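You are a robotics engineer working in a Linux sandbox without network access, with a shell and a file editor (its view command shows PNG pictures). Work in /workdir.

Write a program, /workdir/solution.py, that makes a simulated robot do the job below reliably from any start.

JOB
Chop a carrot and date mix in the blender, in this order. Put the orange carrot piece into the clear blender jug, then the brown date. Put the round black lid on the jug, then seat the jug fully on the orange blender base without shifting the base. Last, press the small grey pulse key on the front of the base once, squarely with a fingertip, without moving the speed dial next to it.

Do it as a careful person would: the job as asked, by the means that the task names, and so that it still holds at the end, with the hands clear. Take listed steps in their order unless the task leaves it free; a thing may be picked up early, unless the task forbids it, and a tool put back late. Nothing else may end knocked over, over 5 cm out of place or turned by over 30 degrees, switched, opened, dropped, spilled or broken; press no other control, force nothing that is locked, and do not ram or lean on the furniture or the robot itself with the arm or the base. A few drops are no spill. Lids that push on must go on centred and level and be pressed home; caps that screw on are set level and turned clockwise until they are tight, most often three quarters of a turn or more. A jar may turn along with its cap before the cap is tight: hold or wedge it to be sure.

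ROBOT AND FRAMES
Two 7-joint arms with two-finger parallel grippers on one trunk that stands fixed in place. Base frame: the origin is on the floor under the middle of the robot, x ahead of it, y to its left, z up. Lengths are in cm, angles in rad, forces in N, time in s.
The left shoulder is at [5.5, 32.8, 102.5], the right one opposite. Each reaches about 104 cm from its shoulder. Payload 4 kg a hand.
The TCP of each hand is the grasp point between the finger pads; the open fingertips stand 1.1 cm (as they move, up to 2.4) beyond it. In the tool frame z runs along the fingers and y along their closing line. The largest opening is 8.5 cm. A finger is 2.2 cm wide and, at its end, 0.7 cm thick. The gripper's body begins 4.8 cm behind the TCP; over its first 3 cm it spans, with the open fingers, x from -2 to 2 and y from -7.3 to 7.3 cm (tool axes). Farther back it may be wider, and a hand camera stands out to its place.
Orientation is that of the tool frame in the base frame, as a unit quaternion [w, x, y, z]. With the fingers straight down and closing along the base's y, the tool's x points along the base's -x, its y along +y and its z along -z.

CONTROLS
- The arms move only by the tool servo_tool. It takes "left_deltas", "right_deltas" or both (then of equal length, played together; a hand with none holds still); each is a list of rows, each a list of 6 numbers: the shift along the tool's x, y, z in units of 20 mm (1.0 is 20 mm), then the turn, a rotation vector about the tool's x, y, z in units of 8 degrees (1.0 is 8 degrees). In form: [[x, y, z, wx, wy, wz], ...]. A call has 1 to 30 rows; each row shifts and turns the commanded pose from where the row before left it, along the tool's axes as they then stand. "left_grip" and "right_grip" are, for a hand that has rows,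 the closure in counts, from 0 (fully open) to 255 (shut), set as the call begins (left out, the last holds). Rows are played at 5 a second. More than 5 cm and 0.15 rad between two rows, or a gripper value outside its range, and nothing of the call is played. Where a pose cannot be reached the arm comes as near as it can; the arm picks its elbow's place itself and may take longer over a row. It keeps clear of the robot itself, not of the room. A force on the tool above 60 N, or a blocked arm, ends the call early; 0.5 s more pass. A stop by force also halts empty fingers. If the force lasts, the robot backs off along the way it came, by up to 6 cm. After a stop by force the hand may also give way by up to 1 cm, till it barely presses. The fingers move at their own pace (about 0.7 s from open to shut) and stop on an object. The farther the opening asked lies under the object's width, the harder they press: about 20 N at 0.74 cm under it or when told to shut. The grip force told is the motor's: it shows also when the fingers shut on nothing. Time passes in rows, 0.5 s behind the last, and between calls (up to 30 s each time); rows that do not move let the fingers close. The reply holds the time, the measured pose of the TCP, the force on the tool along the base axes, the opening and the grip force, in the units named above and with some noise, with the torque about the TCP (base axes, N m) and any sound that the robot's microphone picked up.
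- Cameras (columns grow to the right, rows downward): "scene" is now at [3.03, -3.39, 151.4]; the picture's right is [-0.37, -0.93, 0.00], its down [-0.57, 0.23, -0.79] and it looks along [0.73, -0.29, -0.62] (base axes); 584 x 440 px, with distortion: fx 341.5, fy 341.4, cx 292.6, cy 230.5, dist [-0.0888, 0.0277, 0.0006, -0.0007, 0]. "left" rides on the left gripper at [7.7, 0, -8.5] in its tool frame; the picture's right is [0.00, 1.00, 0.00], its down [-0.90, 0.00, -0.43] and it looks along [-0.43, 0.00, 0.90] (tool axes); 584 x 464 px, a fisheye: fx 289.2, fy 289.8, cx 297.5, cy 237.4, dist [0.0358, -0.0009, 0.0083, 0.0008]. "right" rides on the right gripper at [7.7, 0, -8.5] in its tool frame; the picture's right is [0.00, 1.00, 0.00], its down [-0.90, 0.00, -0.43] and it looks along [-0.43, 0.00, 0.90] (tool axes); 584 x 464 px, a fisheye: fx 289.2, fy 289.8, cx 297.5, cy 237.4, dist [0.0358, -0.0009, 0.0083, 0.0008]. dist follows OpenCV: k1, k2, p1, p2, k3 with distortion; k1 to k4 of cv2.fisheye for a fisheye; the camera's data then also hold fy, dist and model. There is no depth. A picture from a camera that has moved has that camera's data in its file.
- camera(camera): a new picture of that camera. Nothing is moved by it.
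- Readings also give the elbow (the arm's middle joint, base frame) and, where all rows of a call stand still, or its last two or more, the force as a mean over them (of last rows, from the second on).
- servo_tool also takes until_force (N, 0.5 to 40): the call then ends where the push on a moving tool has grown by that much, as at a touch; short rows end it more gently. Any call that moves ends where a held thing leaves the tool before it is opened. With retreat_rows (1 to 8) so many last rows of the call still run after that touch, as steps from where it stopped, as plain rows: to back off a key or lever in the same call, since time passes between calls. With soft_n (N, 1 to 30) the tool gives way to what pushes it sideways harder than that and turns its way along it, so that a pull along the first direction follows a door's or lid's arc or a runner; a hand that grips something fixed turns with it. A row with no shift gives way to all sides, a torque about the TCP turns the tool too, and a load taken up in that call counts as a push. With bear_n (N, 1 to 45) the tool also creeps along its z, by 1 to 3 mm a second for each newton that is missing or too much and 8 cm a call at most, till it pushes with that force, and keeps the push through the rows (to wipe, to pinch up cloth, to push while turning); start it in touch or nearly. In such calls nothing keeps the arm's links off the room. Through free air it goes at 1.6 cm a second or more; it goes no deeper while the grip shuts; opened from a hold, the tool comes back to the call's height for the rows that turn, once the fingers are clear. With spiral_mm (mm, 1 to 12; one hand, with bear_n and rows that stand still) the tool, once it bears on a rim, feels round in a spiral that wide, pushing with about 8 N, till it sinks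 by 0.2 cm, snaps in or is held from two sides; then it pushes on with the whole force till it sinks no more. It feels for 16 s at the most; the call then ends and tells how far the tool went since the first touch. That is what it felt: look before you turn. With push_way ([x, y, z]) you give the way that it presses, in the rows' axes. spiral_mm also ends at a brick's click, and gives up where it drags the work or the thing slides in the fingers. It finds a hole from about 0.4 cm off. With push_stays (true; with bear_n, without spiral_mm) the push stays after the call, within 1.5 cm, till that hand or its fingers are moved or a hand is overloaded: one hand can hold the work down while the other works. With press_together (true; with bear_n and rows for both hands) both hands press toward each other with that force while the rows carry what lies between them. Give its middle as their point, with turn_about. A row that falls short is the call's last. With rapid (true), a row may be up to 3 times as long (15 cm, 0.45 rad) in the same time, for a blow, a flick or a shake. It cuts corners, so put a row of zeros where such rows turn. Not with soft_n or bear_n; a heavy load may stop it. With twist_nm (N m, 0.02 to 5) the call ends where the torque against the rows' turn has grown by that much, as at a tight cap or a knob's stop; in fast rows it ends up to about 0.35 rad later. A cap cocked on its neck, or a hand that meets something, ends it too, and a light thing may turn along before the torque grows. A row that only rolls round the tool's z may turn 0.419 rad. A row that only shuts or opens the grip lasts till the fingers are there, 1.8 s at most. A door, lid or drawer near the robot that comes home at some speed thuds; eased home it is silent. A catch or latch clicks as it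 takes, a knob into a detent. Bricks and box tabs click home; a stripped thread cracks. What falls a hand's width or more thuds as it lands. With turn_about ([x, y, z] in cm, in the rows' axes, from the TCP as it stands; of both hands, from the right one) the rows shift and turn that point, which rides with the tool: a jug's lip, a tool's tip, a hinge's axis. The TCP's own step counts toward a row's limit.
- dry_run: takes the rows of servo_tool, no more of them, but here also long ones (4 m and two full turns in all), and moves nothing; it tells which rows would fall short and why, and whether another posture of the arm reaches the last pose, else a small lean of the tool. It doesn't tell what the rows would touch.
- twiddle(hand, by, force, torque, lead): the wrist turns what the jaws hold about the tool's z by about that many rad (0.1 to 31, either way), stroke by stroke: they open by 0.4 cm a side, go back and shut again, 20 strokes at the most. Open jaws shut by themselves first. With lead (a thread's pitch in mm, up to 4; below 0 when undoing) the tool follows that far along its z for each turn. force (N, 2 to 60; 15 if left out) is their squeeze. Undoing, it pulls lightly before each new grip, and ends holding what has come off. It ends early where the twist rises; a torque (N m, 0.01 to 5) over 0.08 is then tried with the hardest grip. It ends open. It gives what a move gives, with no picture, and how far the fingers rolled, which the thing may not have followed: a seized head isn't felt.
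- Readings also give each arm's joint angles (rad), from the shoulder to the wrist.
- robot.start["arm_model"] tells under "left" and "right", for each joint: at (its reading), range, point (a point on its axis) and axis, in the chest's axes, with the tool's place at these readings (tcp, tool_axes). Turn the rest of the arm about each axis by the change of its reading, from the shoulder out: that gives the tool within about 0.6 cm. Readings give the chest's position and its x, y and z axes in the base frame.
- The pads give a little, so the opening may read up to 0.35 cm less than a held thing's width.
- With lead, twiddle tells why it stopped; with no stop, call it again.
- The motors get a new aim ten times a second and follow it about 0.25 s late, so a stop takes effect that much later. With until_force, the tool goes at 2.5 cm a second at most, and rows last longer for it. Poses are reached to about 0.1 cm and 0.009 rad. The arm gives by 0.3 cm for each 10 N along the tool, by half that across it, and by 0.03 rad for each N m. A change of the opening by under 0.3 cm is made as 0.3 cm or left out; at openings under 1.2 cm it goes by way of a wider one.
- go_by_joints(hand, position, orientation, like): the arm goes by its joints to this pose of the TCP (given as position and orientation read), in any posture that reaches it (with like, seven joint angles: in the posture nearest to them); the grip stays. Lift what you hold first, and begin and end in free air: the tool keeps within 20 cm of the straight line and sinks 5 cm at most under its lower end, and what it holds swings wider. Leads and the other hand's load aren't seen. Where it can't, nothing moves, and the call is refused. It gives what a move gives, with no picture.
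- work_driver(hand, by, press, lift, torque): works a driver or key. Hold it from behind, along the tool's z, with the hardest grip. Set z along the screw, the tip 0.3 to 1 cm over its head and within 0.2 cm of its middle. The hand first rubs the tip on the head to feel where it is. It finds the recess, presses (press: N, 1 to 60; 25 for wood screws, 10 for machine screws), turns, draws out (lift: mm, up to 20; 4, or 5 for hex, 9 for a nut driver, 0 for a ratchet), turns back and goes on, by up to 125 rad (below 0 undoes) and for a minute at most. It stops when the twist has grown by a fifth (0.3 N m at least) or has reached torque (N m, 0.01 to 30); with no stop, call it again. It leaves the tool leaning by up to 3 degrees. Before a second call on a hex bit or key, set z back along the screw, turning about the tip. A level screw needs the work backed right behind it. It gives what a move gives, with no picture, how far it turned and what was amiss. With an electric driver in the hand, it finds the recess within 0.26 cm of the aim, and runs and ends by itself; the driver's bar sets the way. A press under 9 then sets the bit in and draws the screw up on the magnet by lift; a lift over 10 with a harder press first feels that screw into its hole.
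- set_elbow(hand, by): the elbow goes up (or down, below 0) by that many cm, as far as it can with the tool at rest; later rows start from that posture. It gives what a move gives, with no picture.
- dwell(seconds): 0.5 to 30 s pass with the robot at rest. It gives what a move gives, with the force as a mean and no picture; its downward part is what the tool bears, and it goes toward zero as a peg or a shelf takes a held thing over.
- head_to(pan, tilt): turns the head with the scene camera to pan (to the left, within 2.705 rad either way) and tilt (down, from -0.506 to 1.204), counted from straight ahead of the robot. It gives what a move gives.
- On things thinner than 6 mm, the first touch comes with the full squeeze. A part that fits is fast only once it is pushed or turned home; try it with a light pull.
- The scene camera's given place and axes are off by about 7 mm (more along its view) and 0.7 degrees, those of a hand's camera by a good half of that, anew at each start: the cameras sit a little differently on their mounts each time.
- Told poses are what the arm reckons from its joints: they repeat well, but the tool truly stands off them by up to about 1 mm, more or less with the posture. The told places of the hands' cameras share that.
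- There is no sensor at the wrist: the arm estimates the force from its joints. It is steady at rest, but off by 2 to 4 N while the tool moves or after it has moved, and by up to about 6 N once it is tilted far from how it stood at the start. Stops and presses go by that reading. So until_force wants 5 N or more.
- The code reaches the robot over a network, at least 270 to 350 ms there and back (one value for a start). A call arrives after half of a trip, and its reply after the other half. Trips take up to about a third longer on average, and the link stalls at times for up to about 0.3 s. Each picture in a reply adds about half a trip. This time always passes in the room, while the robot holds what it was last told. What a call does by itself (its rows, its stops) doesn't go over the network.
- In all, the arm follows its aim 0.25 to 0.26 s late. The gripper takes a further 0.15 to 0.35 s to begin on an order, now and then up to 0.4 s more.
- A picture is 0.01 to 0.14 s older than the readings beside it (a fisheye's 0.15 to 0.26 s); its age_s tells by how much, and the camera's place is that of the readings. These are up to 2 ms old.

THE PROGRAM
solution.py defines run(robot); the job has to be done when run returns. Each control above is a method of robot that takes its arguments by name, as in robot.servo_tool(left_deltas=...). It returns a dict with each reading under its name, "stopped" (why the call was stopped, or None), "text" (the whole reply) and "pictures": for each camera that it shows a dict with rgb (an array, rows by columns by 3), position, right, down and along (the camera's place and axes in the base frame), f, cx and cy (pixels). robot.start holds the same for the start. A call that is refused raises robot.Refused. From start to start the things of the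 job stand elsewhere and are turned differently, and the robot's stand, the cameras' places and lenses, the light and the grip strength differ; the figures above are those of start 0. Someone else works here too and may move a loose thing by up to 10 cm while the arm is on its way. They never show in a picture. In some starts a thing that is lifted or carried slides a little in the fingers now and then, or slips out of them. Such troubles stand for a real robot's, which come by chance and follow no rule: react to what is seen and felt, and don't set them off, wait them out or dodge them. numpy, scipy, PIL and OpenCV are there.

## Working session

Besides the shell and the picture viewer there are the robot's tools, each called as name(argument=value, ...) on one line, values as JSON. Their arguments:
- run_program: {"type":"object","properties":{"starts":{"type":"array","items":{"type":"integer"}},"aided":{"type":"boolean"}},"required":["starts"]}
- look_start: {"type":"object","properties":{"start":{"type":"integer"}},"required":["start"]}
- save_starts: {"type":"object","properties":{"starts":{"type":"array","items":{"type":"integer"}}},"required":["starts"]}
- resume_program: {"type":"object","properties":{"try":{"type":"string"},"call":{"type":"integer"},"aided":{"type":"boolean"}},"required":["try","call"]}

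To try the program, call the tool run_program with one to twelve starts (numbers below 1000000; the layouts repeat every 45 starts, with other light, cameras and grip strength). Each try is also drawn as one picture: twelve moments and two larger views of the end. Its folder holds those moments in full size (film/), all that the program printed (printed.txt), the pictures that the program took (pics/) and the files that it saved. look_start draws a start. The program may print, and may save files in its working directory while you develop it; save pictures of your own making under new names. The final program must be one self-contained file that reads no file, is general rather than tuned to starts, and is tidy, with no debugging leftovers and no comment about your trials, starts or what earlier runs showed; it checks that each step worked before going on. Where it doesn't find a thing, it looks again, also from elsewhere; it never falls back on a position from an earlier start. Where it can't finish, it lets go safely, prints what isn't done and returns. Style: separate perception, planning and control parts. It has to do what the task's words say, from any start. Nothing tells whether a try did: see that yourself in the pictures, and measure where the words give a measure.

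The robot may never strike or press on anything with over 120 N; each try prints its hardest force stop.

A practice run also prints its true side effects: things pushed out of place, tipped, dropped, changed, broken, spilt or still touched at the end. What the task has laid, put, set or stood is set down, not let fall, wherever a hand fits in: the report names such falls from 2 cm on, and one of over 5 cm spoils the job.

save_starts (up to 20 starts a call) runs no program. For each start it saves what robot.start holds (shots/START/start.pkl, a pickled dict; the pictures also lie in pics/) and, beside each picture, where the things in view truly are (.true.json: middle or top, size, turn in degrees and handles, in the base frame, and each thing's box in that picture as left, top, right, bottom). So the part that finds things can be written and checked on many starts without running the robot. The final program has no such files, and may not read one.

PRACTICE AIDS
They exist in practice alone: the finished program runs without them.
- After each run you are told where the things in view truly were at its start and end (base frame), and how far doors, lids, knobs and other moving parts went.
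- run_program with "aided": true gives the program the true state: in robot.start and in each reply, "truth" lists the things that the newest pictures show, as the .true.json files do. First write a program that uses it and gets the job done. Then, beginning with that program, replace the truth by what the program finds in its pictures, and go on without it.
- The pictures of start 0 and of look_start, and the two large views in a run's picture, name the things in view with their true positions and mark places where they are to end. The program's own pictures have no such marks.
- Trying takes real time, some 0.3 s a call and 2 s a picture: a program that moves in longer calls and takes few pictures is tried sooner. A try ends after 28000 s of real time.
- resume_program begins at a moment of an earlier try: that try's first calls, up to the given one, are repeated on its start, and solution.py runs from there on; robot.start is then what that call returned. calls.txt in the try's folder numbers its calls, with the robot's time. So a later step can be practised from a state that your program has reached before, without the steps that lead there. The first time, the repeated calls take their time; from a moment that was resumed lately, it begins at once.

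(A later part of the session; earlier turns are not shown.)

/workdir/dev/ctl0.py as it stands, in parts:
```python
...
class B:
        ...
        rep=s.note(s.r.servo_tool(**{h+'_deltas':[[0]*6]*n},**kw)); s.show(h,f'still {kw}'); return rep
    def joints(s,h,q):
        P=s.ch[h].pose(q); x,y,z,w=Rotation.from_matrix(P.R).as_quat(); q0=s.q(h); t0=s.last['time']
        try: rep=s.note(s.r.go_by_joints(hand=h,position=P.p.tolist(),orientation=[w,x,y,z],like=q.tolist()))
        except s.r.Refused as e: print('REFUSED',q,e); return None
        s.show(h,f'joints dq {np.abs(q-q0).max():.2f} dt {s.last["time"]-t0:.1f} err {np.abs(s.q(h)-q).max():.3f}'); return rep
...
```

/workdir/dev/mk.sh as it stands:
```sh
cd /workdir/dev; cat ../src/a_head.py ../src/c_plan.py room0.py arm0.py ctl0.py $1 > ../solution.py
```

```bash
cd /workdir/dev; python3 - <<'E'
s=open('ctl0.py').read()
s=s.replace("def joints(s,h,q):","def joints(s,h,q,depth=0):").replace("print('REFUSED',q,e); return None","print('REFUSED',q0,q,e); return depth<3 and s.joints(h,(q+q0)/2,depth+1) and s.joints(h,q,depth+1)").replace("[:8]:","[:3]:")
open('ctl0.py','w').write(s)
E
sh mk.sh e5.py; cat > lg.sh <<'E'
d=$(ls -d /workdir/runs/* | tail -1); echo $d; sed "s/array//g; s/.name.: //g; s/.foot_top_z.//; s/.blender jar., .centre.//" $d/printed.txt | cut -c1-${2:-190} | grep -v "${1:-^joints}"
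E
```

```text
(no output)
```

resume_program(try="007_start0", call=55, aided=true)

```text
start 0: the program ran to its end; ended at 188 s after 48 calls; force stops 0; side effects: none; picture: runs/013_start0/film.png
truly, at the start (base frame, cm): carrot piece middle [54.5, 10.1, 86.3], turned -177.0 degrees; blender jar middle [57.6, -38.1, 97.5], turned 138.0 degrees; date middle [72.9, 16.2, 85.8], turned 74.0 degrees; blender lid middle [58.1, -14.4, 87.5], turned -177.0 degrees; blender jar mouth top [59.2, -36.4, 109.9], turned 138.0 degrees; blender drive top [79.2, -56.4, 101.5], turned -87.0 degrees; blender beater middle [59.2, -36.4, 88.0], turned to -0.0 degrees (shut 0.0, open 360.0); faceted water tumbler middle [64.2, 48.7, 93.8], turned -177.0 degrees; faceted water tumbler middle [73.0, 43.9, 93.8], turned -177.0 degrees; juicer switch middle [72.9, -31.9, 91.5], turned to -0.0 degrees (shut 0.0, open 44.0); faceted water tumbler middle [65.9, 58.5, 93.8], turned -177.0 degrees; 10 litre water bottle middle [29.6, -75.9, 108.0], turned -177.0 degrees; 20 litre water bottle middle [8.0, -65.9, 111.0], turned -177.0 degrees
truly, at the end (base frame, cm): carrot piece middle [59.8, -34.4, 88.5], turned 94.0 degrees; blender jar middle [58.2, -38.8, 97.5], turned 136.0 degrees; date middle [72.9, 16.2, 85.8], turned 74.0 degrees; blender lid middle [59.6, -35.6, 112.3], turned 156.0 degrees; blender jar mouth top [59.8, -37.1, 109.9], turned 136.0 degrees; blender drive top [79.2, -56.4, 101.5], turned -87.0 degrees; blender pulse key middle [68.9, -60.9, 96.4], slid to -0.0 (shut 0.0, open 0.4); blender speed dial middle [67.9, -54.8, 95.7], turned to 0.0 degrees (shut 0.0, open 100.0); steel table spoon middle [70.9, 1.2, 94.1],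 turned 3.0 degrees; steel table spoon middle [74.5, 6.4, 94.1], turned -69.0 degrees; steel table spoon middle [74.9, -3.6, 94.1], turned 75.0 degrees; cutlery basket middle [76.3, 1.5, 91.5], turned -177.0 degrees; blender beater middle [59.8, -37.1, 88.0], turned to 33.6 degrees (shut 0.0, open 360.0); steel table spoon middle [80.4, 4.7, 94.0], turned -141.0 degrees; steel table spoon middle [80.6, -1.3, 94.0], turned 147.0 degrees; juicer switch middle [72.9, -31.9, 91.5], turned to -0.0 degrees (shut 0.0, open 44.0)
truly, parts that move: blender beater turns from 0 (shut) to 360 (open) degrees: -0 at the start, -0 to 33.6 on the way, 33.6 at the end; juicer switch turns from 0 (shut) to 44 (open) degrees: -0 at the start, -0 to -0 on the way, -0 at the end; blender pulse key slides from 0 (shut) to 4 (open) mm: -0 at the start, -0 to -0 on the way, -0 at the end; blender speed dial turns from 0 (shut) to 100 (open) degrees: 0 at the start, 0 to 0 on the way, 0 at the end
```

```bash
sh /workdir/dev/lg.sh
```

```text
/workdir/runs/013_start0
move err 0.08 0.003 t 106.2 p [-18.73  20.97 123.34] F [1.5, -2.1, 1.1] T [0.32, 0.33, 0.07] w 7.56 0.1 
goto [-0.85  1.21 -1.77  2.38  0.8  -0.51  0.41] cost 0.83 clr 14.4 z [ 0.16 -0.93  0.34]
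REFUSED [-1.91  1.23 -2.63  2.33  0.54  0.72 -0.03] [-0.85  1.21 -1.77  2.38  0.8  -0.51  0.41] it found no way there; nothing moved
REFUSED [-1.17 -0.02 -0.63  2.36  1.63 -1.71 -0.82] [-0.85  1.21 -1.77  2.38  0.8  -0.51  0.41] it found no way there; nothing moved
REFUSED [-1.17 -0.02 -0.63  2.36  1.63 -1.71 -0.82] [-1.01  0.6  -1.2   2.37  1.21 -1.11 -0.2 ] it found no way there; nothing moved
goto [-0.55 -0.57 -0.78  2.26 -0.37 -0.23 -0.03] cost 0.36 clr 4.3 z [1. 0. 0.]
still {'right_grip': 0} t 128.1 p [-30.04  39.99 130.04] F [2.1, -4.1, 2.2] T [0.03, 0.51, 0.51] w 8.51 0.1 
pic 0 left 
still {'right_grip': 170} t 131.1 p [-30.04  39.99 130.04] F [2.2, -4.1, 2.2] T [0.03, 0.52, 0.52] w 2.79 0.1 
pic 1 left 
goto [-0.31 -0.46 -0.72  2.26 -0.92 -0.38 -1.  ] cost 0.21 clr 6.9 z [1. 0. 0.]
still {'right_grip': 0} t 137.6 p [-30.01  40.   130.02] F [0.6, -2.8, -0.1] T [0.19, 0.12, 0.31] w 8.51 0.1 
pic 2 left 
still {'right_grip': 170} t 140.4 p [-30.01  40.   130.02] F [0.7, -2.7, -0.2] T [0.2, 0.11, 0.29] w 2.83 0.1 
pic 3 left 
goto [-0.65  0.94 -0.82  2.13  1.4  -0.73 -0.1 ] cost 0.08 clr 5.7 z [ 0.34 -0.93 -0.17]
pic 4 scene  {: ([-20.55,  19.36,  97.5 ]), 'yaw': 138.0, 'tilt': 0, : [84.9, 110.0], 'handles': ([[-26.45,  13.56, 100.7 ]])}
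pic 5 left  {: ([-20.55,  19.36,  97.5 ]), 'yaw': 138.0, 'tilt': 0, : [84.9, 110.0], 'handles': ([[-26.45,  13.56, 100.7 ]])}
x of tool [-0.7  -0.71  0.09] y [-0.06 -0.06 -1.  ]
goto [ 0.08  0.42 -0.58  2.4  -1.29 -1.7  -1.06] cost 1.50 clr 8.7 z [ 0.71 -0.71  0.  ]
move err 0.22 0.009 t 153.1 p [-27.12  17.68 100.53] F [0.9, -3.2, 1.5] T [0.42, 0.11, 0.28] w 1.88 0.1 
pic 6 right 
move err 0.09 0.004 t 157.0 p [-24.33  14.77 100.78] F [-0.3, -2.0, 1.5] T [0.37, 0.14, 0.31] w 1.88 0.1 
pic 7 right  {: ([-20.33,  19.65,  97.5 ]), 'yaw': 138.0, 'tilt': 0, : [84.9, 110.0], 'handles': ([[-26.24,  13.75, 100.7 ]])}
still {'right_grip': 0} t 160.4 p [-24.38  14.83 101.06] F [-0.9, -2.4, 5.4] T [0.57, -0.51, 0.6] w 8.28 0.1 
pic 8 right  {: ([-20.73,  19.67,  97.5 ]), 'yaw': 134.0, 'tilt': 0, : [84.9, 110.0], 'handles': ([[-27.01,  14.28, 100.7 ]])}
pic 9 left 
move err 0.28 0.010 t 163.4 p [-24.27  14.71 101.43] F [2.5, -1.5, 1.5] T [0.76, -0.48, 0.02] w 8.28 0.1 
pic 10 right  {: ([-20.64,  19.47,  97.7 ]), 'yaw': 133.0, 'tilt': 2, : [84.8, 110.6], 'handles': ([[-26.92,  14.08, 101.2 ]])}
move err 0.13 0.026 t 166.0 p [-24.29  14.66 102.6 ] F [0.3, -2.2, -2.9] T [0.23, 0.08, 0.13] w 8.44 0.0 
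pic 11 right  {: ([-21.28,  18.8 ,  98.4 ]), 'yaw': 134.0, 'tilt': 8, : [84.6, 112.1], 'handles': ([[-27.14,  13.69, 102.7 ]])}
move err 0.01 0.008 t 168.6 p [-24.32  14.74 103.7 ] F [1.1, -3.9, -4.7] T [0.12, 0.24, 0.32] w 8.44 0.1 
pic 12 right  {: ([-21.8 ,  18.43,  98.9 ]), 'yaw': 136.0, 'tilt': 14, : [84.4, 113.4], 'handles': ([[-27.15,  13.49, 104.1 ]])}
move err 0.05 0.009 t 172.1 p [-24.33  14.68 106.72] F [1.1, -2.3, -4.7] T [0.18, 0.36, 0.1] w 8.44 0.0 
pic 13 right  {: ([-21.7 ,  18.42, 102.  ]), 'yaw': 135.0, 'tilt': 13, : [87.6, 116.4], 'handles': ([[-27.16,  13.39, 107.1 ]])}
pic 14 left  {: ([-21.7 ,  18.42, 102.  ]), 'yaw': 135.0, 'tilt': 13, : [87.6, 116.4], 'handles': ([[-27.16,  13.39, 107.1 ]])}
move err 0.03 0.007 t 176.5 p [-24.32  14.75 106.71] F [-1.5, -2.5, -7.0] T [-0.09, 0.05, 0.33] w 8.44 0.0 
pic 15 right  {: ([-21.8 ,  18.43, 102.  ]), 'yaw': 136.0, 'tilt': 14, : [87.4, 116.5], 'handles': ([[-27.25,  13.5 , 107.1 ]])}
move err 1.18 0.056 t 181.1 p [-24.5   14.64 101.86] F [-4.1, -6.3, 21.4] T [1.82, -0.15, 0.44] w 8.61 0.0 
pic 16 right  {: ([-21.6 ,  18.42,  98.3 ]), 'yaw': 135.0, 'tilt': 8, : [84.5, 112.2], 'handles': ([[-27.46,  13.31, 102.6 ]])}
still {'right_grip': 200} t 184.5 p [-24.29  14.82 100.83] F [1.3, -4.1, 0.4] T [0.25, 0.02, 0.28] w 1.84 0.0 
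move err 0.06 0.006 t 185.7 p [-27.2   17.51 100.71] F [0.9, -3.0, 0.9] T [0.41, 0.07, 0.2] w 1.84 0.1 
move err 0.05 0.001 t 187.6 p [-27.13  17.58 112.69] F [-0.2, -1.8, 1.6] T [0.39, 0.19, 0.11] w 1.84 0.1 
pic 17 right  {: ([-20.08,  18.64,  97.5 ]), 'yaw': 136.0, 'tilt': 0, : [84.9, 110.0], 'handles': ([[-26.17,  13.04, 100.7 ]])}
                                                                                                                                                                                              
```

```bash
cd /workdir && ls . src dev runs
```

```text
.:
dev
pics
runs
shots
solution.py
src
start0
tab.py
tab2.py

dev:
arm0.py
base.py
cam.py
ctl0.py
e1.py
e2.py
e3.py
e4.py
e5.py
feas.py
lg.sh
mk.sh
room0.py
sheet.py
truth.py

runs:
002_start1
005_start0
006_start0
007_start0
008_start0
009_start0
010_start0
011_start0
012_start0
013_start0

src:
a_head.py
c_plan.py
# notes (dev only)
Room frame: origin drive xy, x toward wall, y left. th = room yaw in base frame = jar yaw-135 = drive yaw+90.
robot at (-76..-85, 54..67); th ~0+-7 (most), ~+45 (layouts 2,6,15,27,32,35,36), ~-41 (26,42)
counter z 84.9. carrot (-21.3,67.6) 3x3x5.5 along y; date varies (-26..-2, 55..79) 3.8x1.9x1.8; lid (-19,43)(up to y 53) d16 h5.2 knob z89.1
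jar axis (-19,21) mouth d14 z109.9, handle dir -135deg r10.6 z100.7; drive z101.5 d11.6, base 19.6x19.8 top 102.9
key (-10.5,-4,96.4) face -10.9, travel .4; dial (-11.1,2.2,95.7) face -11.9
juicer (0.9,33.3) 23x27.4 top 120.9; basket (0,58) d14 top 98 spoons 103; bottles (-50.5,-17) d18.4 top128, (-71.5,-6) d25.6 top134
shots/0..44,47,71,90,116 saved (start.pkl + truth)
```

```bash
cd /workdir && cat src/a_head.py && cat src/c_plan.py
```

```text
"""Carrot and date into the blender jug, lid on, jug onto the base, one pulse.

Lengths are in cm, angles in rad, forces in N, all in the robot's base frame unless said otherwise.
The parts are: geometry, perception, planning, control, and the steps of the job.
"""
from dataclasses import dataclass, field

import cv2
import numpy as np
from scipy import ndimage
from scipy.optimize import least_squares
from scipy.spatial.transform import Rotation

# ======================================================================================
# Geometry
# ======================================================================================

UP = np.array([0.0, 0.0, 1.0])
DEG = np.pi / 180


class Trouble(Exception):
    """A step has not worked."""


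def unit(v):
    v = np.asarray(v, float)
    return v / np.maximum(np.linalg.norm(v, axis=-1, keepdims=True), 1e-12)


def norm(v):
    return np.linalg.norm(v, axis=-1)


def wrap(angle):
    return (angle + np.pi) % (2 * np.pi) - np.pi


def heading(yaw):
    return np.stack([np.cos(yaw), np.sin(yaw), np.zeros_like(yaw, float)], -1)


def bearing(v):
    return np.arctan2(v[..., 1], v[..., 0])


def turn(rotvec):
    return Rotation.from_rotvec(rotvec).as_matrix()


def turn_vector(matrix):
    return Rotation.from_matrix(matrix).as_rotvec()


@dataclass(eq=False)
class Pose:
    """A frame: its origin p and its axes, the columns of R."""
    p: np.ndarray
    R: np.ndarray = field(default_factory=lambda: np.eye(3))

    @staticmethod
    def upright(p, yaw=0.0):
        return Pose(np.array(p, float), turn(UP * yaw))

    def __matmul__(self, other):
        return Pose(self.at(other.p), self.R @ other.R)

    def at(self, local):
        return np.asarray(local, float) @ self.R.T + self.p

    def local(self, points):
        return (np.asarray(points, float) - self.p) @ self.R

    def inverse(self):
        return Pose(-self.p @ self.R, self.R.T)

    def shifted(self, by):
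        return Pose(self.p + by, self.R)

    def back(self, distance):
        return self.shifted(-distance * self.R[:, 2])

    def angle_to(self, other):
        return norm(turn_vector(self.R.T @ other.R))

    def steps_to(self, other, step, turn_step):
        """Evenly spaced poses on the straight way to another pose, that one included."""
        spin = turn_vector(self.R.T @ other.R)
        count = int(np.ceil(max(norm(other.p - self.p) / step, norm(spin) / turn_step, 1e-6)))
        return [Pose(self.p + (other.p - self.p) * t, self.R @ turn(spin * t))
                for t in np.arange(1, count + 1) / count]

    @property
    def yaw(self):
        return bearing(self.R[:, 0])

    @property
    def tilt(self):
        return np.arccos(np.clip(self.R[2, 2], -1, 1))


def tool_pose(p, yaw, pitch, roll=0.0):
    """Fingers pointing to the heading yaw, pitch below level; at roll 0 the camera is on top."""
    z = np.cos(pitch) * heading(yaw) - np.sin(pitch) * UP
    x = np.sin(pitch) * heading(yaw) + np.cos(pitch) * UP
    return Pose(np.array(p, float), np.column_stack([x, np.cross(z, x), z]) @ turn(UP * roll))


# ======================================================================================
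# Planning
# ======================================================================================

class Chain:
    """Kinematics of one arm, for many postures at once."""

    def __init__(self, start, side):
        model = start["arm_model"][side]
        chest = Pose(np.array(start["chest position"]), np.array(start["chest axes"]).T)
        self.at = np.array(model["at"])
        self.low, self.high = np.array(model["range"]).T
        self.points = chest.at(model["point"])
        self.axes = unit(np.array(model["axis"]) @ chest.R.T)
        self.tool = chest @ Pose(np.array(model["tcp"]), turn(turn_vector(np.array(model["tool_axes"]).T)))
        self.skew = np.array([np.cross(np.eye(3), axis) for axis in self.axes])
        self.shoulder = self.points[1]

    def forward(self, q):
        """TCP, tool axes, joint places and joint axes of each posture."""
        change = (np.atleast_2d(q) - self.at)[:, :, None, None]
        turns = np.eye(3) + np.sin(change) * self.skew + (1 - np.cos(change)) * (self.skew @ self.skew)
        R, shift = np.tile(np.eye(3), (len(change), 1, 1)), 0.0
        points, axes = [], []
        for j in range(7):
            points.append(R @ self.points[j] + shift)
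            axes.append(R @ self.axes[j])
            R = R @ turns[:, j]
            shift = points[j] - R @ self.points[j]
        return R @ self.tool.p + shift, R @ self.tool.R, np.stack(points, 1), np.stack(axes, 1)

    def pose(self, q):
        tcp, R, _, _ = self.forward(q)
        return Pose(tcp[0], R[0])

    def reach(self, q, p, R, rounds):
        """Bring postures to tool poses by the least joint motion, as the robot's servo does."""
        for _ in range(rounds):
            tcp, tool, points, axes = self.forward(q)
            twist = 0.5 * np.cross(tool, R, axis=-2).sum(-1)
            cosine = 0.5 * ((tool * R).sum((-1, -2)) - 1)
            error = np.hstack([(p - tcp) / 30, unit(twist) * np.arctan2(norm(twist), cosine)[:, None]])
            Jt = np.concatenate([np.cross(axes, tcp[:, None] - points) / 30, axes], 2)
            step = (Jt @ np.linalg.solve(Jt.transpose(0, 2, 1) @ Jt + 0.002 * np.eye(6), error[..., None]))[..., 0]
            step /= np.maximum(1, 2 * np.abs(step).max(1, keepdims=True))
            q = np.clip(q + step, self.low + 0.03, self.high - 0.03)
        return q, norm(error) < 0.006

    def slack(self, q):
        """How far each posture is from a joint's end or from a straight elbow."""
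        return np.minimum(np.minimum(q - self.low, self.high - q).min(-1), q[..., 3] - 0.2)


@dataclass(eq=False)
class Column:
    """An upright round obstacle, from the floor up unless a bottom is given."""
    centre: np.ndarray
    radius: float
    top: float
    bottom: float = 0.0

    def distance(self, points):
        out = np.hypot(points[..., 0] - self.centre[0], points[..., 1] - self.centre[1]) - self.radius
        over = np.maximum(points[..., 2] - self.top, self.bottom - points[..., 2])
        return np.hypot(np.maximum(out, 0), np.maximum(over, 0)) + np.minimum(np.maximum(out, over), 0)


@dataclass(eq=False)
class Box:
    """An obstacle between two corners in a frame."""
    frame: Pose
    low: tuple
    high: tuple

    def distance(self, points):
        local = self.frame.local(points)
        out = np.maximum(self.low - local, local - self.high)
        return norm(np.maximum(out, 0)) + np.minimum(out.max(-1), 0)


@dataclass(eq=False)
class Rod:
    """An obstacle around a line between two points."""
    a: np.ndarray
    b: np.ndarray
    radius: float

    def distance(self, points):
        along = self.b - self.a
        t = np.clip((points - self.a) @ along / (along @ along), 0, 1)
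        return norm(points - self.a - t[..., None] * along) - self.radius


def hand_balls(opening):
    """Balls (x, y, z, radius in the tool frame) that cover the fingers, gripper, camera and wrist."""
    half = opening / 2
    tip = fingertip(opening)
    side = [(0, half + 0.4, tip - 1.0, 1.1), (0, half + 0.6, tip - 2.8, 1.4), (0, half + 1.4, tip - 5.0, 2.0),
            (0, 3.7 + 0.4 * half, -5.8, 2.1), (0, 4.4 + 0.2 * half, -8.0, 2.1), (8.2, 3.0, -9.6, 2.1)]
    middle = [(0, 0, -9.5, 4.3), (0, 0, -13.5, 4.8), (0, 0, -18.0, 5.0), (0, 0, -22.5, 5.0), (0, 0, -27.0, 5.0),
              (8.2, 0, -9.6, 2.1), (6.0, 0, -12.0, 2.8)]
    return np.array(side + [(x, -y, z, r) for x, y, z, r in side] + middle)


def fingertip(opening):
    """How far the fingertips stand beyond the TCP."""
    return 2.4 - 1.3 * (opening / 8.5) ** 2.3


@dataclass(eq=False)
class Option:
    """One way to do a step: tool poses that are passed in straight lines."""
    poses: list
    cost: float = 0.0
    load: np.ndarray = None
    posture: np.ndarray = None
    clearance: float = 0.0


class ArmPlanner:
    """Chooses postures and ways for one arm that keep clear of the obstacles."""
    LINKS = [(1, 3, t, 5.3) for t in (0.25, 0.4, 0.55, 0.7)] + [(1, 3, 0.85, 6.0), (1, 3, 1.0, 7.0), (3, 5, 0.2, 6.0)] \
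        + [(3, 5, t, 5.0) for t in (0.4, 0.6, 0.8)] + [(3, 5, 1.0, 6.0)]
    ARM_MARGIN = 1.0

    def __init__(self, chain, obstacles, opening=8.5, load=None):
        self.chain = chain
        self.obstacles = obstacles
        self.hand = hand_balls(opening) if load is None else np.vstack([hand_balls(opening), load])
        self.mount = Column(chain.points[0], 6.0, chain.shoulder[2] + 6)
        self.random = np.random.default_rng(0)

    def gap(self, centres, radii):
        return np.min([(obstacle.distance(centres) - radii).min(-1) for obstacle in self.obstacles], 0)

    def clearance(self, q, load=None):
        """The least distance of arm, hand and load from the obstacles, for each posture."""
        tcp, R, joints, _ = self.chain.forward(q)
        links = np.stack([joints[:, a] + t * (joints[:, b] - joints[:, a]) for a, b, t, _ in self.LINKS], 1)
        hand = self.hand[:, :3] @ R.transpose(0, 2, 1) + tcp[:, None]
        radii = np.r_[[link[3] + self.ARM_MARGIN for link in self.LINKS], self.hand[:, 3]]
        gap = np.minimum(self.gap(np.concatenate([links, hand], 1), radii),
                         (self.mount.distance(hand) - self.hand[:, 3]).min(-1))
        if load is not None:
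            gap = np.minimum(gap, self.gap(load[..., :3] @ R.transpose(0, 2, 1) + tcp[:, None], load[..., 3]))
        return gap

    def rank(self, options, q_now, from_here=False, least=0.3, wanted=4.0):
        """The options that can be followed, best first, each with the posture to begin in."""
        chain = self.chain
        places = np.array([[pose.p for pose in option.poses] for option in options])
        axes = np.array([[pose.R for pose in option.poses] for option in options])
        loads = None if options[0].load is None else np.array([option.load for option in options])
        if from_here:
            which, q = np.arange(len(options)), np.tile(q_now, (len(options), 1))
            least = min(least, self.clearance(q_now)[0] - 0.3)
        else:
            which, q = self.first_postures(places[:, 0], axes[:, 0], q_now)
        gap, slack, strain = np.full(len(q), np.inf), np.full(len(q), np.inf), np.zeros(len(q))
        first = q
        for p, R in self.sample_ways(places, axes):
            if not len(q):
                return []
            moved, reached = chain.reach(q, p[which], R[which], 4)
            jump = np.abs(moved - q).max(1)
            here = self.clearance(moved, None if loads is None else loads[which])
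            gap, slack = np.minimum(gap, here), np.minimum(slack, chain.slack(moved))
            strain = strain + 0.1 * np.maximum(1 - here / wanted, 0) ** 2 + 2 * np.maximum(jump - 0.3, 0)
            keep = reached & (gap >= least) & (jump < 0.7)
            which, q, first, gap, slack, strain = (a[keep] for a in (which, moved, first, gap, slack, strain))
        cost = (np.array([option.cost for option in options])[which] + strain
                + 2 * np.maximum(1 - gap / wanted, 0) ** 2 + 2 * np.maximum(1 - slack / 0.35, 0) ** 2
                + 0.1 * norm(first - q_now))
        order = np.argsort(cost)[:40]
        return [Option(options[which[i]].poses, cost[i], options[which[i]].load, first[i], gap[i]) for i in order]

    def first_postures(self, places, axes, q_now):
        """Many different postures for each tool pose, with the number of the pose that each reaches."""
        count = int(np.clip(4000 // len(places), 16, 150))
        which = np.repeat(np.arange(len(places)), count)
        seeds = self.random.uniform([-2.8, -1.3, -2.8, 0.5, -1.6, 0.0, -2.6], [2.8, 1.3, 2.8, 2.3, 1.6, 1.9, 2.6],
                                    (len(which), 7))
        near = self.random.random(len(which)) < 0.4
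        seeds[near] = q_now + self.random.normal(0, 0.45, (near.sum(), 7))
        seeds[::count] = q_now
        seeds[1::8, 5] *= -1
        q, reached = self.chain.reach(seeds, places[which], axes[which], 24)
        return which[reached], q[reached]

    @staticmethod
    def sample_ways(places, axes):
        """Places and axes along the straight ways of all options, step by step."""
        yield places[:, 0], axes[:, 0]
        for k in range(places.shape[1] - 1):
            shift = places[:, k + 1] - places[:, k]
            spin = turn_vector(axes[:, k].transpose(0, 2, 1) @ axes[:, k + 1])
            count = int(np.ceil(max(norm(shift).max() / 3.5, norm(spin).max() / 0.2, 1)))
            for t in np.arange(1, count + 1) / count:
                yield places[:, k] + t * shift, axes[:, k] @ turn(t * spin)

    def legs_clear(self, starts, ends, margin):
        """Whether straight joint moves keep the margin, or at least do not close in near tight ends."""
        starts, ends = np.broadcast_arrays(np.atleast_2d(starts), np.atleast_2d(ends))
        t = np.linspace(0, 1, int(np.clip(np.abs(ends - starts).max() / 0.07, 8, 50)))
        q = (starts[:, None] + t[:, None] * (ends - starts)[:, None]).reshape(-1, 7)
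        gap = self.clearance(q).reshape(len(starts), -1)
        tcp = self.chain.forward(q)[0].reshape(len(starts), -1, 3)
        span = norm(ends - starts)[:, None]
        needed = np.minimum(margin, np.minimum(gap[:, :1] + 3 * span * t, gap[:, -1:] + 3 * span * (1 - t)) - 0.3)
        line = tcp[:, :1] + t[:, None] * (tcp[:, -1:] - tcp[:, :1])
        sag = np.minimum(tcp[:, 0, 2], tcp[:, -1, 2]) - tcp[..., 2].min(1)
        return (gap >= needed).all(1) & (norm(tcp - line).max(1) < 16) & (sag < 3.5)

    def route(self, start, goal, margin=3.0):
        """Postures to pass by straight joint moves, ending with the goal, or None."""
        if self.legs_clear(start, goal, margin)[0]:
            return [goal]
        from_start, to_goal = np.empty((0, 7)), np.empty((0, 7))
        for spread in (0.25, 0.45, 0.7, 1.0):
            via = start + self.random.random((300, 1)) * (goal - start) + self.random.normal(0, spread, (300, 7))
            via = via[(self.chain.slack(via) > 0.1) & (self.clearance(via) > margin + 1)]
            via = via[np.argsort(norm(via - start) + norm(via - goal))][:120]
            if not len(via):
                continue
            out, on = self.legs_clear(start, via, margin), self.legs_clear(via, goal, margin)
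            if (out & on).any():
                return [via[np.argmax(out & on)], goal]
            from_start, to_goal = np.vstack([from_start, via[out]]), np.vstack([to_goal, via[on]])
            length = norm(from_start - start)[:, None] + 1.5 * norm(from_start[:, None] - to_goal) + norm(to_goal - goal)
            if length.size:
                a, b = np.unravel_index(np.argsort(length, axis=None)[:200], length.shape)
                joined = self.legs_clear(from_start[a], to_goal[b], margin)
                if joined.any():
                    return [from_start[a[np.argmax(joined)]], to_goal[b[np.argmax(joined)]], goal]
        return None


def arm_obstacles(chain, q):
    """An arm at rest, as obstacles for the other one."""
    joints, tool = chain.forward(q)[2][0], chain.pose(q)
    return [Column(joints[0], 7.0, joints[1][2] + 7), Rod(joints[1], joints[3], 7.5), Rod(joints[3], joints[5], 7.5),
            Rod(joints[5], tool.p, 7.0), Rod(tool.at([2, 0, -11]), tool.at([2, 0, -6]), 9.5)]


BODY = [Column(np.zeros(2), 9.0, 140.0), Column(np.zeros(2), 12.0, 165.0, 140.0),
        Box(Pose(np.zeros(3)), (-15, -45, 0), (20, 45, 77))]
```

```bash
cd /workdir/dev && cat ctl0.py room0.py cam.py sheet.py mk.sh lg.sh e5.py truth.py
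```

```text
import pickle
np.set_printoptions(precision=2, suppress=True, linewidth=170)
class B:
    def __init__(s,robot):
        s.r=robot; s.last=dict(robot.start); s.T={}; s.note(robot.start); s.shots=[]
        s.ch={h:Chain(ARM,h) for h in('left','right')}
    def note(s,rep):
        s.last.update(rep); s.fresh={}
        for t in rep.get('truth') or []: s.T[t['name']]=t; s.fresh[t['name']]=t
        return rep
    def pose(s,h):
        w,x,y,z=s.last[h+'_orientation']; return Pose(np.array(s.last[h+'_position']),Rotation.from_quat([x,y,z,w]).as_matrix())
    def q(s,h): return np.array(s.last[h+'_joint angles'])
    def show(s,h,tag=''):
        L=s.last; extra=[l for l in L['text'].split('\n') if not l.startswith(('left_','right_','chest','head','time','left joints','right joints'))]
        print(tag,'t',L['time'],'p',s.F.local(L[h+'_position']),'F',L[h+'_ft_force'],'T',L[h+'_ft_torque'],'w',L[h+'_gripper_width'],L[h+'_grasp_force'],*[e[:110] for e in extra],'STOP '+L['stopped'][:60] if L['stopped'] and not extra else '')
    def move(s,h,P,step=2.5,rstep=.1,grip=None,still=0,**kw):
        a=s.pose(h); rows=[]
        for T in (P if isinstance(P,list) else [P]):
            for b in a.steps_to(T,step,rstep):
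                d=a.inverse()@b; rows.append(np.r_[d.p/2,turn_vector(d.R)/DEG/8].tolist()); a=b
        rows+=[[0]*6]*still
        if grip is not None: kw[h+'_grip']=grip
        for i in range(0,len(rows),30):
            rep=s.note(s.r.servo_tool(**{h+'_deltas':rows[i:i+30]},**kw))
            if rep['stopped']: break
        s.show(h,f'move err {norm(s.pose(h).p-a.p):.2f} {s.pose(h).angle_to(a):.3f}'); return rep
    def grip(s,h,g=None,n=5,**kw):
        if g is not None: kw[h+'_grip']=g
        rep=s.note(s.r.servo_tool(**{h+'_deltas':[[0]*6]*n},**kw)); s.show(h,f'still {kw}'); return rep
    def joints(s,h,q,depth=0):
        P=s.ch[h].pose(q); x,y,z,w=Rotation.from_matrix(P.R).as_quat(); q0=s.q(h); t0=s.last['time']
        try: rep=s.note(s.r.go_by_joints(hand=h,position=P.p.tolist(),orientation=[w,x,y,z],like=q.tolist()))
        except s.r.Refused as e: print('REFUSED',q0,q,e); return depth<3 and s.joints(h,(q+q0)/2,depth+1) and s.joints(h,q,depth+1)
        s.show(h,f'joints dq {np.abs(q-q0).max():.2f} dt {s.last["time"]-t0:.1f} err {np.abs(s.q(h)-q).max():.3f}'); return rep
    def planner(s,h,opening=8.5,load=None,**kw):
        o='left' if h=='right' else 'right'
        return ArmPlanner(s.ch[h],room_obs(s.F,**kw)+arm_obstacles(s.ch[o],s.q(o)),opening,load)
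    def goto(s,h,options,opening=8.5,load=None,**kw):
        for op in s.planner(h,opening,**kw).rank(options,s.q(h))[:3]:
            r=s.planner(h,load=load).route(s.q(h),op.posture)
            if r is None: print('no route'); continue
            print('goto',op.posture,'cost %.2f clr %.1f'%(op.cost,op.clearance),'z',s.F.R.T@op.poses[0].R[:,2])
            if all(s.joints(h,q) for q in r): return op
        raise RuntimeError('no way')
    def pic(s,c,tag='',*names):
        rep=s.note(s.r.camera(camera=c)); s.shots.append(dict(tag=tag,cam=c,pic=rep['pictures'][c],state={k:v for k,v in s.last.items() if k not in('pictures',)},T=dict(s.T)))
        print('pic',len(s.shots)-1,c,tag,*[{k:(s.F.local(v) if k in('centre','top','handles') else v) for k,v in s.fresh[n].items() if k not in('box','size','moves','shut_open')} for n in names if n in s.fresh]); pickle.dump(s.shots,open('shots.pkl','wb')); return rep
def room_obs(F,jug=True,base=True,counter=True):
    C=lambda x,y,r,t,b=0: Column(F.at([x,y,0]),r,t,b)
    o=[Box(F,(20,-200,0),(90,300,300)),Box(F,(-300,-100,0),(90,-47,300)),Box(F,(-300,-60,0),(-38,13,88)),Box(F,(-15,18,153),(30,300,260)),
       Box(F,(-300,-60,153),(-55,-12,260)),C(-50.5,-17,9.2,120),C(-50.5,-17,4,128),C(-71.5,-6,12.8,124),C(-71.5,-6,5,134),C(-88.5,-.6,3.6,118),C(-7,-21,8,109.5),C(-22.5,-39,13,110),
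       Box(F,(-9,21,0),(14,47,111)),C(1,30,5,121),C(0,58,8.5,103),C(-10,114,17,102)]
    if counter: o.append(Box(F,(-28,-60,0),(30,300,84.9)))
    if jug: o+= [C(-19,21,8,113),C(-26,14,3,108)]
    if base: o.append(Box(F,(-9.5,-9.8,0),(9.8,9.8,103)))
    return o+BODY
from base import *
class Cam:
    def __init__(s,p):
        s.rgb=p['rgb']; s.o=np.array(p['position'],float); s.R=Rot.from_matrix(np.c_[p['right'],p['down'],p['along']]).as_matrix()
        s.K=np.array([[p['f'],0,p['cx']],[0,p.get('fy',p['f']),p['cy']],[0,0,1.]]); s.d=np.array(p.get('dist',np.zeros(5)),float); s.fish=p.get('model')=='fisheye'
    def proj(s,X):
        X=np.asarray(X,float); c=(X-s.o)@s.R
        if s.fish:
            r=np.hypot(c[...,0],c[...,1])+1e-12; t=np.arctan2(r,c[...,2]); td=t*(1+s.d[0]*t**2+s.d[1]*t**4+s.d[2]*t**6+s.d[3]*t**8); xy=c[...,:2]*(td/r)[...,None]
        else:
            x,y=c[...,0]/c[...,2],c[...,1]/c[...,2]; r2=x*x+y*y; k=1+s.d[0]*r2+s.d[1]*r2**2+s.d[4]*r2**3
            xy=np.stack([x*k+2*s.d[2]*x*y+s.d[3]*(r2+2*x*x),y*k+s.d[2]*(r2+2*y*y)+2*s.d[3]*x*y],-1)
        return xy*[s.K[0,0],s.K[1,1]]+s.K[:2,2]
    def ray(s,uv):
        uv=np.asarray(uv,float); u=uv.reshape(-1,1,2)
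        xy=(cv2.fisheye.undistortPoints(u,s.K,s.d) if s.fish else cv2.undistortPoints(u,s.K,s.d)).reshape(-1,2)
        return (unit(np.c_[xy,np.ones(len(xy))])@s.R.T).reshape(uv.shape[:-1]+(3,))
    def onz(s,uv,z):
        d=s.ray(uv); return s.o+d*((z-s.o[2])/d[...,2])[...,None]
def tri(obs):
    A=np.zeros((3,3)); b=np.zeros(3)
    for c,uv in obs:
        d=c.ray(uv); M=np.eye(3)-np.outer(d,d); A+=M; b+=M@c.o
    return np.linalg.solve(A,b)
def toroom(c,o,th):
    R=rz(np.radians(th)); c.o=R.T@(c.o-np.r_[o[:2],0]); c.R=R.T@c.R; return c
import sys,pickle,numpy as np
from PIL import Image, ImageDraw
def sheet(ims,out,cols=3,scale=1):
    w=max(i.shape[1] for i in ims); h=max(i.shape[0] for i in ims)
    W=Image.new('RGB',(w*min(cols,len(ims)),h*((len(ims)+cols-1)//cols)))
    for k,i in enumerate(ims): W.paste(Image.fromarray(i),(w*(k%cols),h*(k//cols)))
    if scale!=1: W=W.resize((int(W.width*scale),int(W.height*scale)),Image.BICUBIC)
    W.save(out)
def gam(a,g=0.7): return (255*(a/255.)**g).astype(np.uint8)
if __name__=='__main__':
    S=pickle.load(open(sys.argv[1]+'/shots.pkl','rb'))
    idx=[int(x) for x in sys.argv[2].split(',')]
    sheet([gam(S[i]['pic']['rgb']) for i in idx],'/workdir/pics/s.png',int(sys.argv[3]) if len(sys.argv)>3 else 3,float(sys.argv[4]) if len(sys.argv)>4 else 1)
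cd /workdir/dev; cat ../src/a_head.py ../src/c_plan.py room0.py arm0.py ctl0.py $1 > ../solution.py
d=$(ls -d /workdir/runs/* | tail -1); echo $d; sed "s/array//g; s/.name.: //g; s/.foot_top_z.//; s/.blender jar., .centre.//" $d/printed.txt | cut -c1-${2:-190} | grep -v "${1:-^joints}"
def run(robot):
    b=B(robot); F=b.F=Pose.upright([79.2,-56.4,0],2.9*DEG); h='right'
    b.note(robot.dwell(seconds=0.5))
    TP=lambda p,y,pt,r=0: F@tool_pose(p,y*DEG,pt*DEG,r*DEG)
    def J():
        t=b.T['blender jar']; y=(t['yaw']+90)*DEG; return Pose.upright(np.r_[t['centre'][:2],84.9]-2.3*heading(y),y)
    r=b.move(h,b.pose(h).shifted(UP*6))
    b.goto('left',[Option([TP((-38,62,125),-80,-20)])])
    for roll in (0,90):
        b.goto(h,[Option([TP((-30,40,130),0,0,roll)])])
        for g in (0,170): b.grip(h,g,3); b.pic('left')
    b.goto('left',[Option([TP((-22,66,98),y,pt)]) for y in(-70,-80) for pt in(10,5)])
    b.pic('scene','','blender jar'); b.pic('left','','blender jar')
    # hook
    g=J()@tool_pose((8.25,0.6,15.8),90*DEG,0,85*DEG)
    print('x of tool',F.R.T@g.R[:,0],'y',F.R.T@g.R[:,1])
    op=b.goto(h,[Option([g.back(4).shifted(UP*12),g.back(4),g,g.shifted(UP*8)])],3,jug=False)
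    b.move(h,op.poses[1],grip=200,still=3); b.pic(h); b.move(h,g,.5,still=3); b.pic(h,'','blender jar'); b.grip(h,0,6); b.pic(h,'','blender jar'); b.pic('left')
    for dz in (1,2,3,6):
        b.move(h,g.shifted(UP*dz),.5,still=3); b.pic(h,'','blender jar')
    b.pic('left','','blender jar')
    b.move(h,[g.shifted(UP*6+[0,-5,0]),g.shifted(UP*12+[0,-5,0]),g.shifted(UP*6)],2.5,still=3); b.pic(h,'','blender jar')
    b.move(h,g,.5,still=3); b.pic(h,'','blender jar'); b.grip(h,200); b.move(h,op.poses[1]); b.move(h,op.poses[0]); b.pic(h,'','blender jar')
    print(' '*2500)
import json,pickle,numpy as np
def truth(s):
    T={}
    for k in (s%45,s):
      try:
        for c in ['scene','right','left']:
            for t in json.load(open(f'/workdir/shots/{k}/pics/000_{c}.true.json'))['things']: T[t['name']]=t
      except FileNotFoundError: pass
    return T
def roomframe(T):
    """origin (drive xy), yaw from jar and carrot at the start"""
    j=np.array(T['blender jar']['centre'][:2]); c=np.array(T['carrot piece']['centre'][:2])
    jr=np.array([-20.6,19.4]); cr=np.array([-21.35,67.65])
    th=np.arctan2(*(c-j)[::-1])-np.arctan2(*(cr-jr)[::-1])
    R=np.array([[np.cos(th),-np.sin(th)],[np.sin(th),np.cos(th)]])
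    return np.r_[j-R@jr,0],th
```

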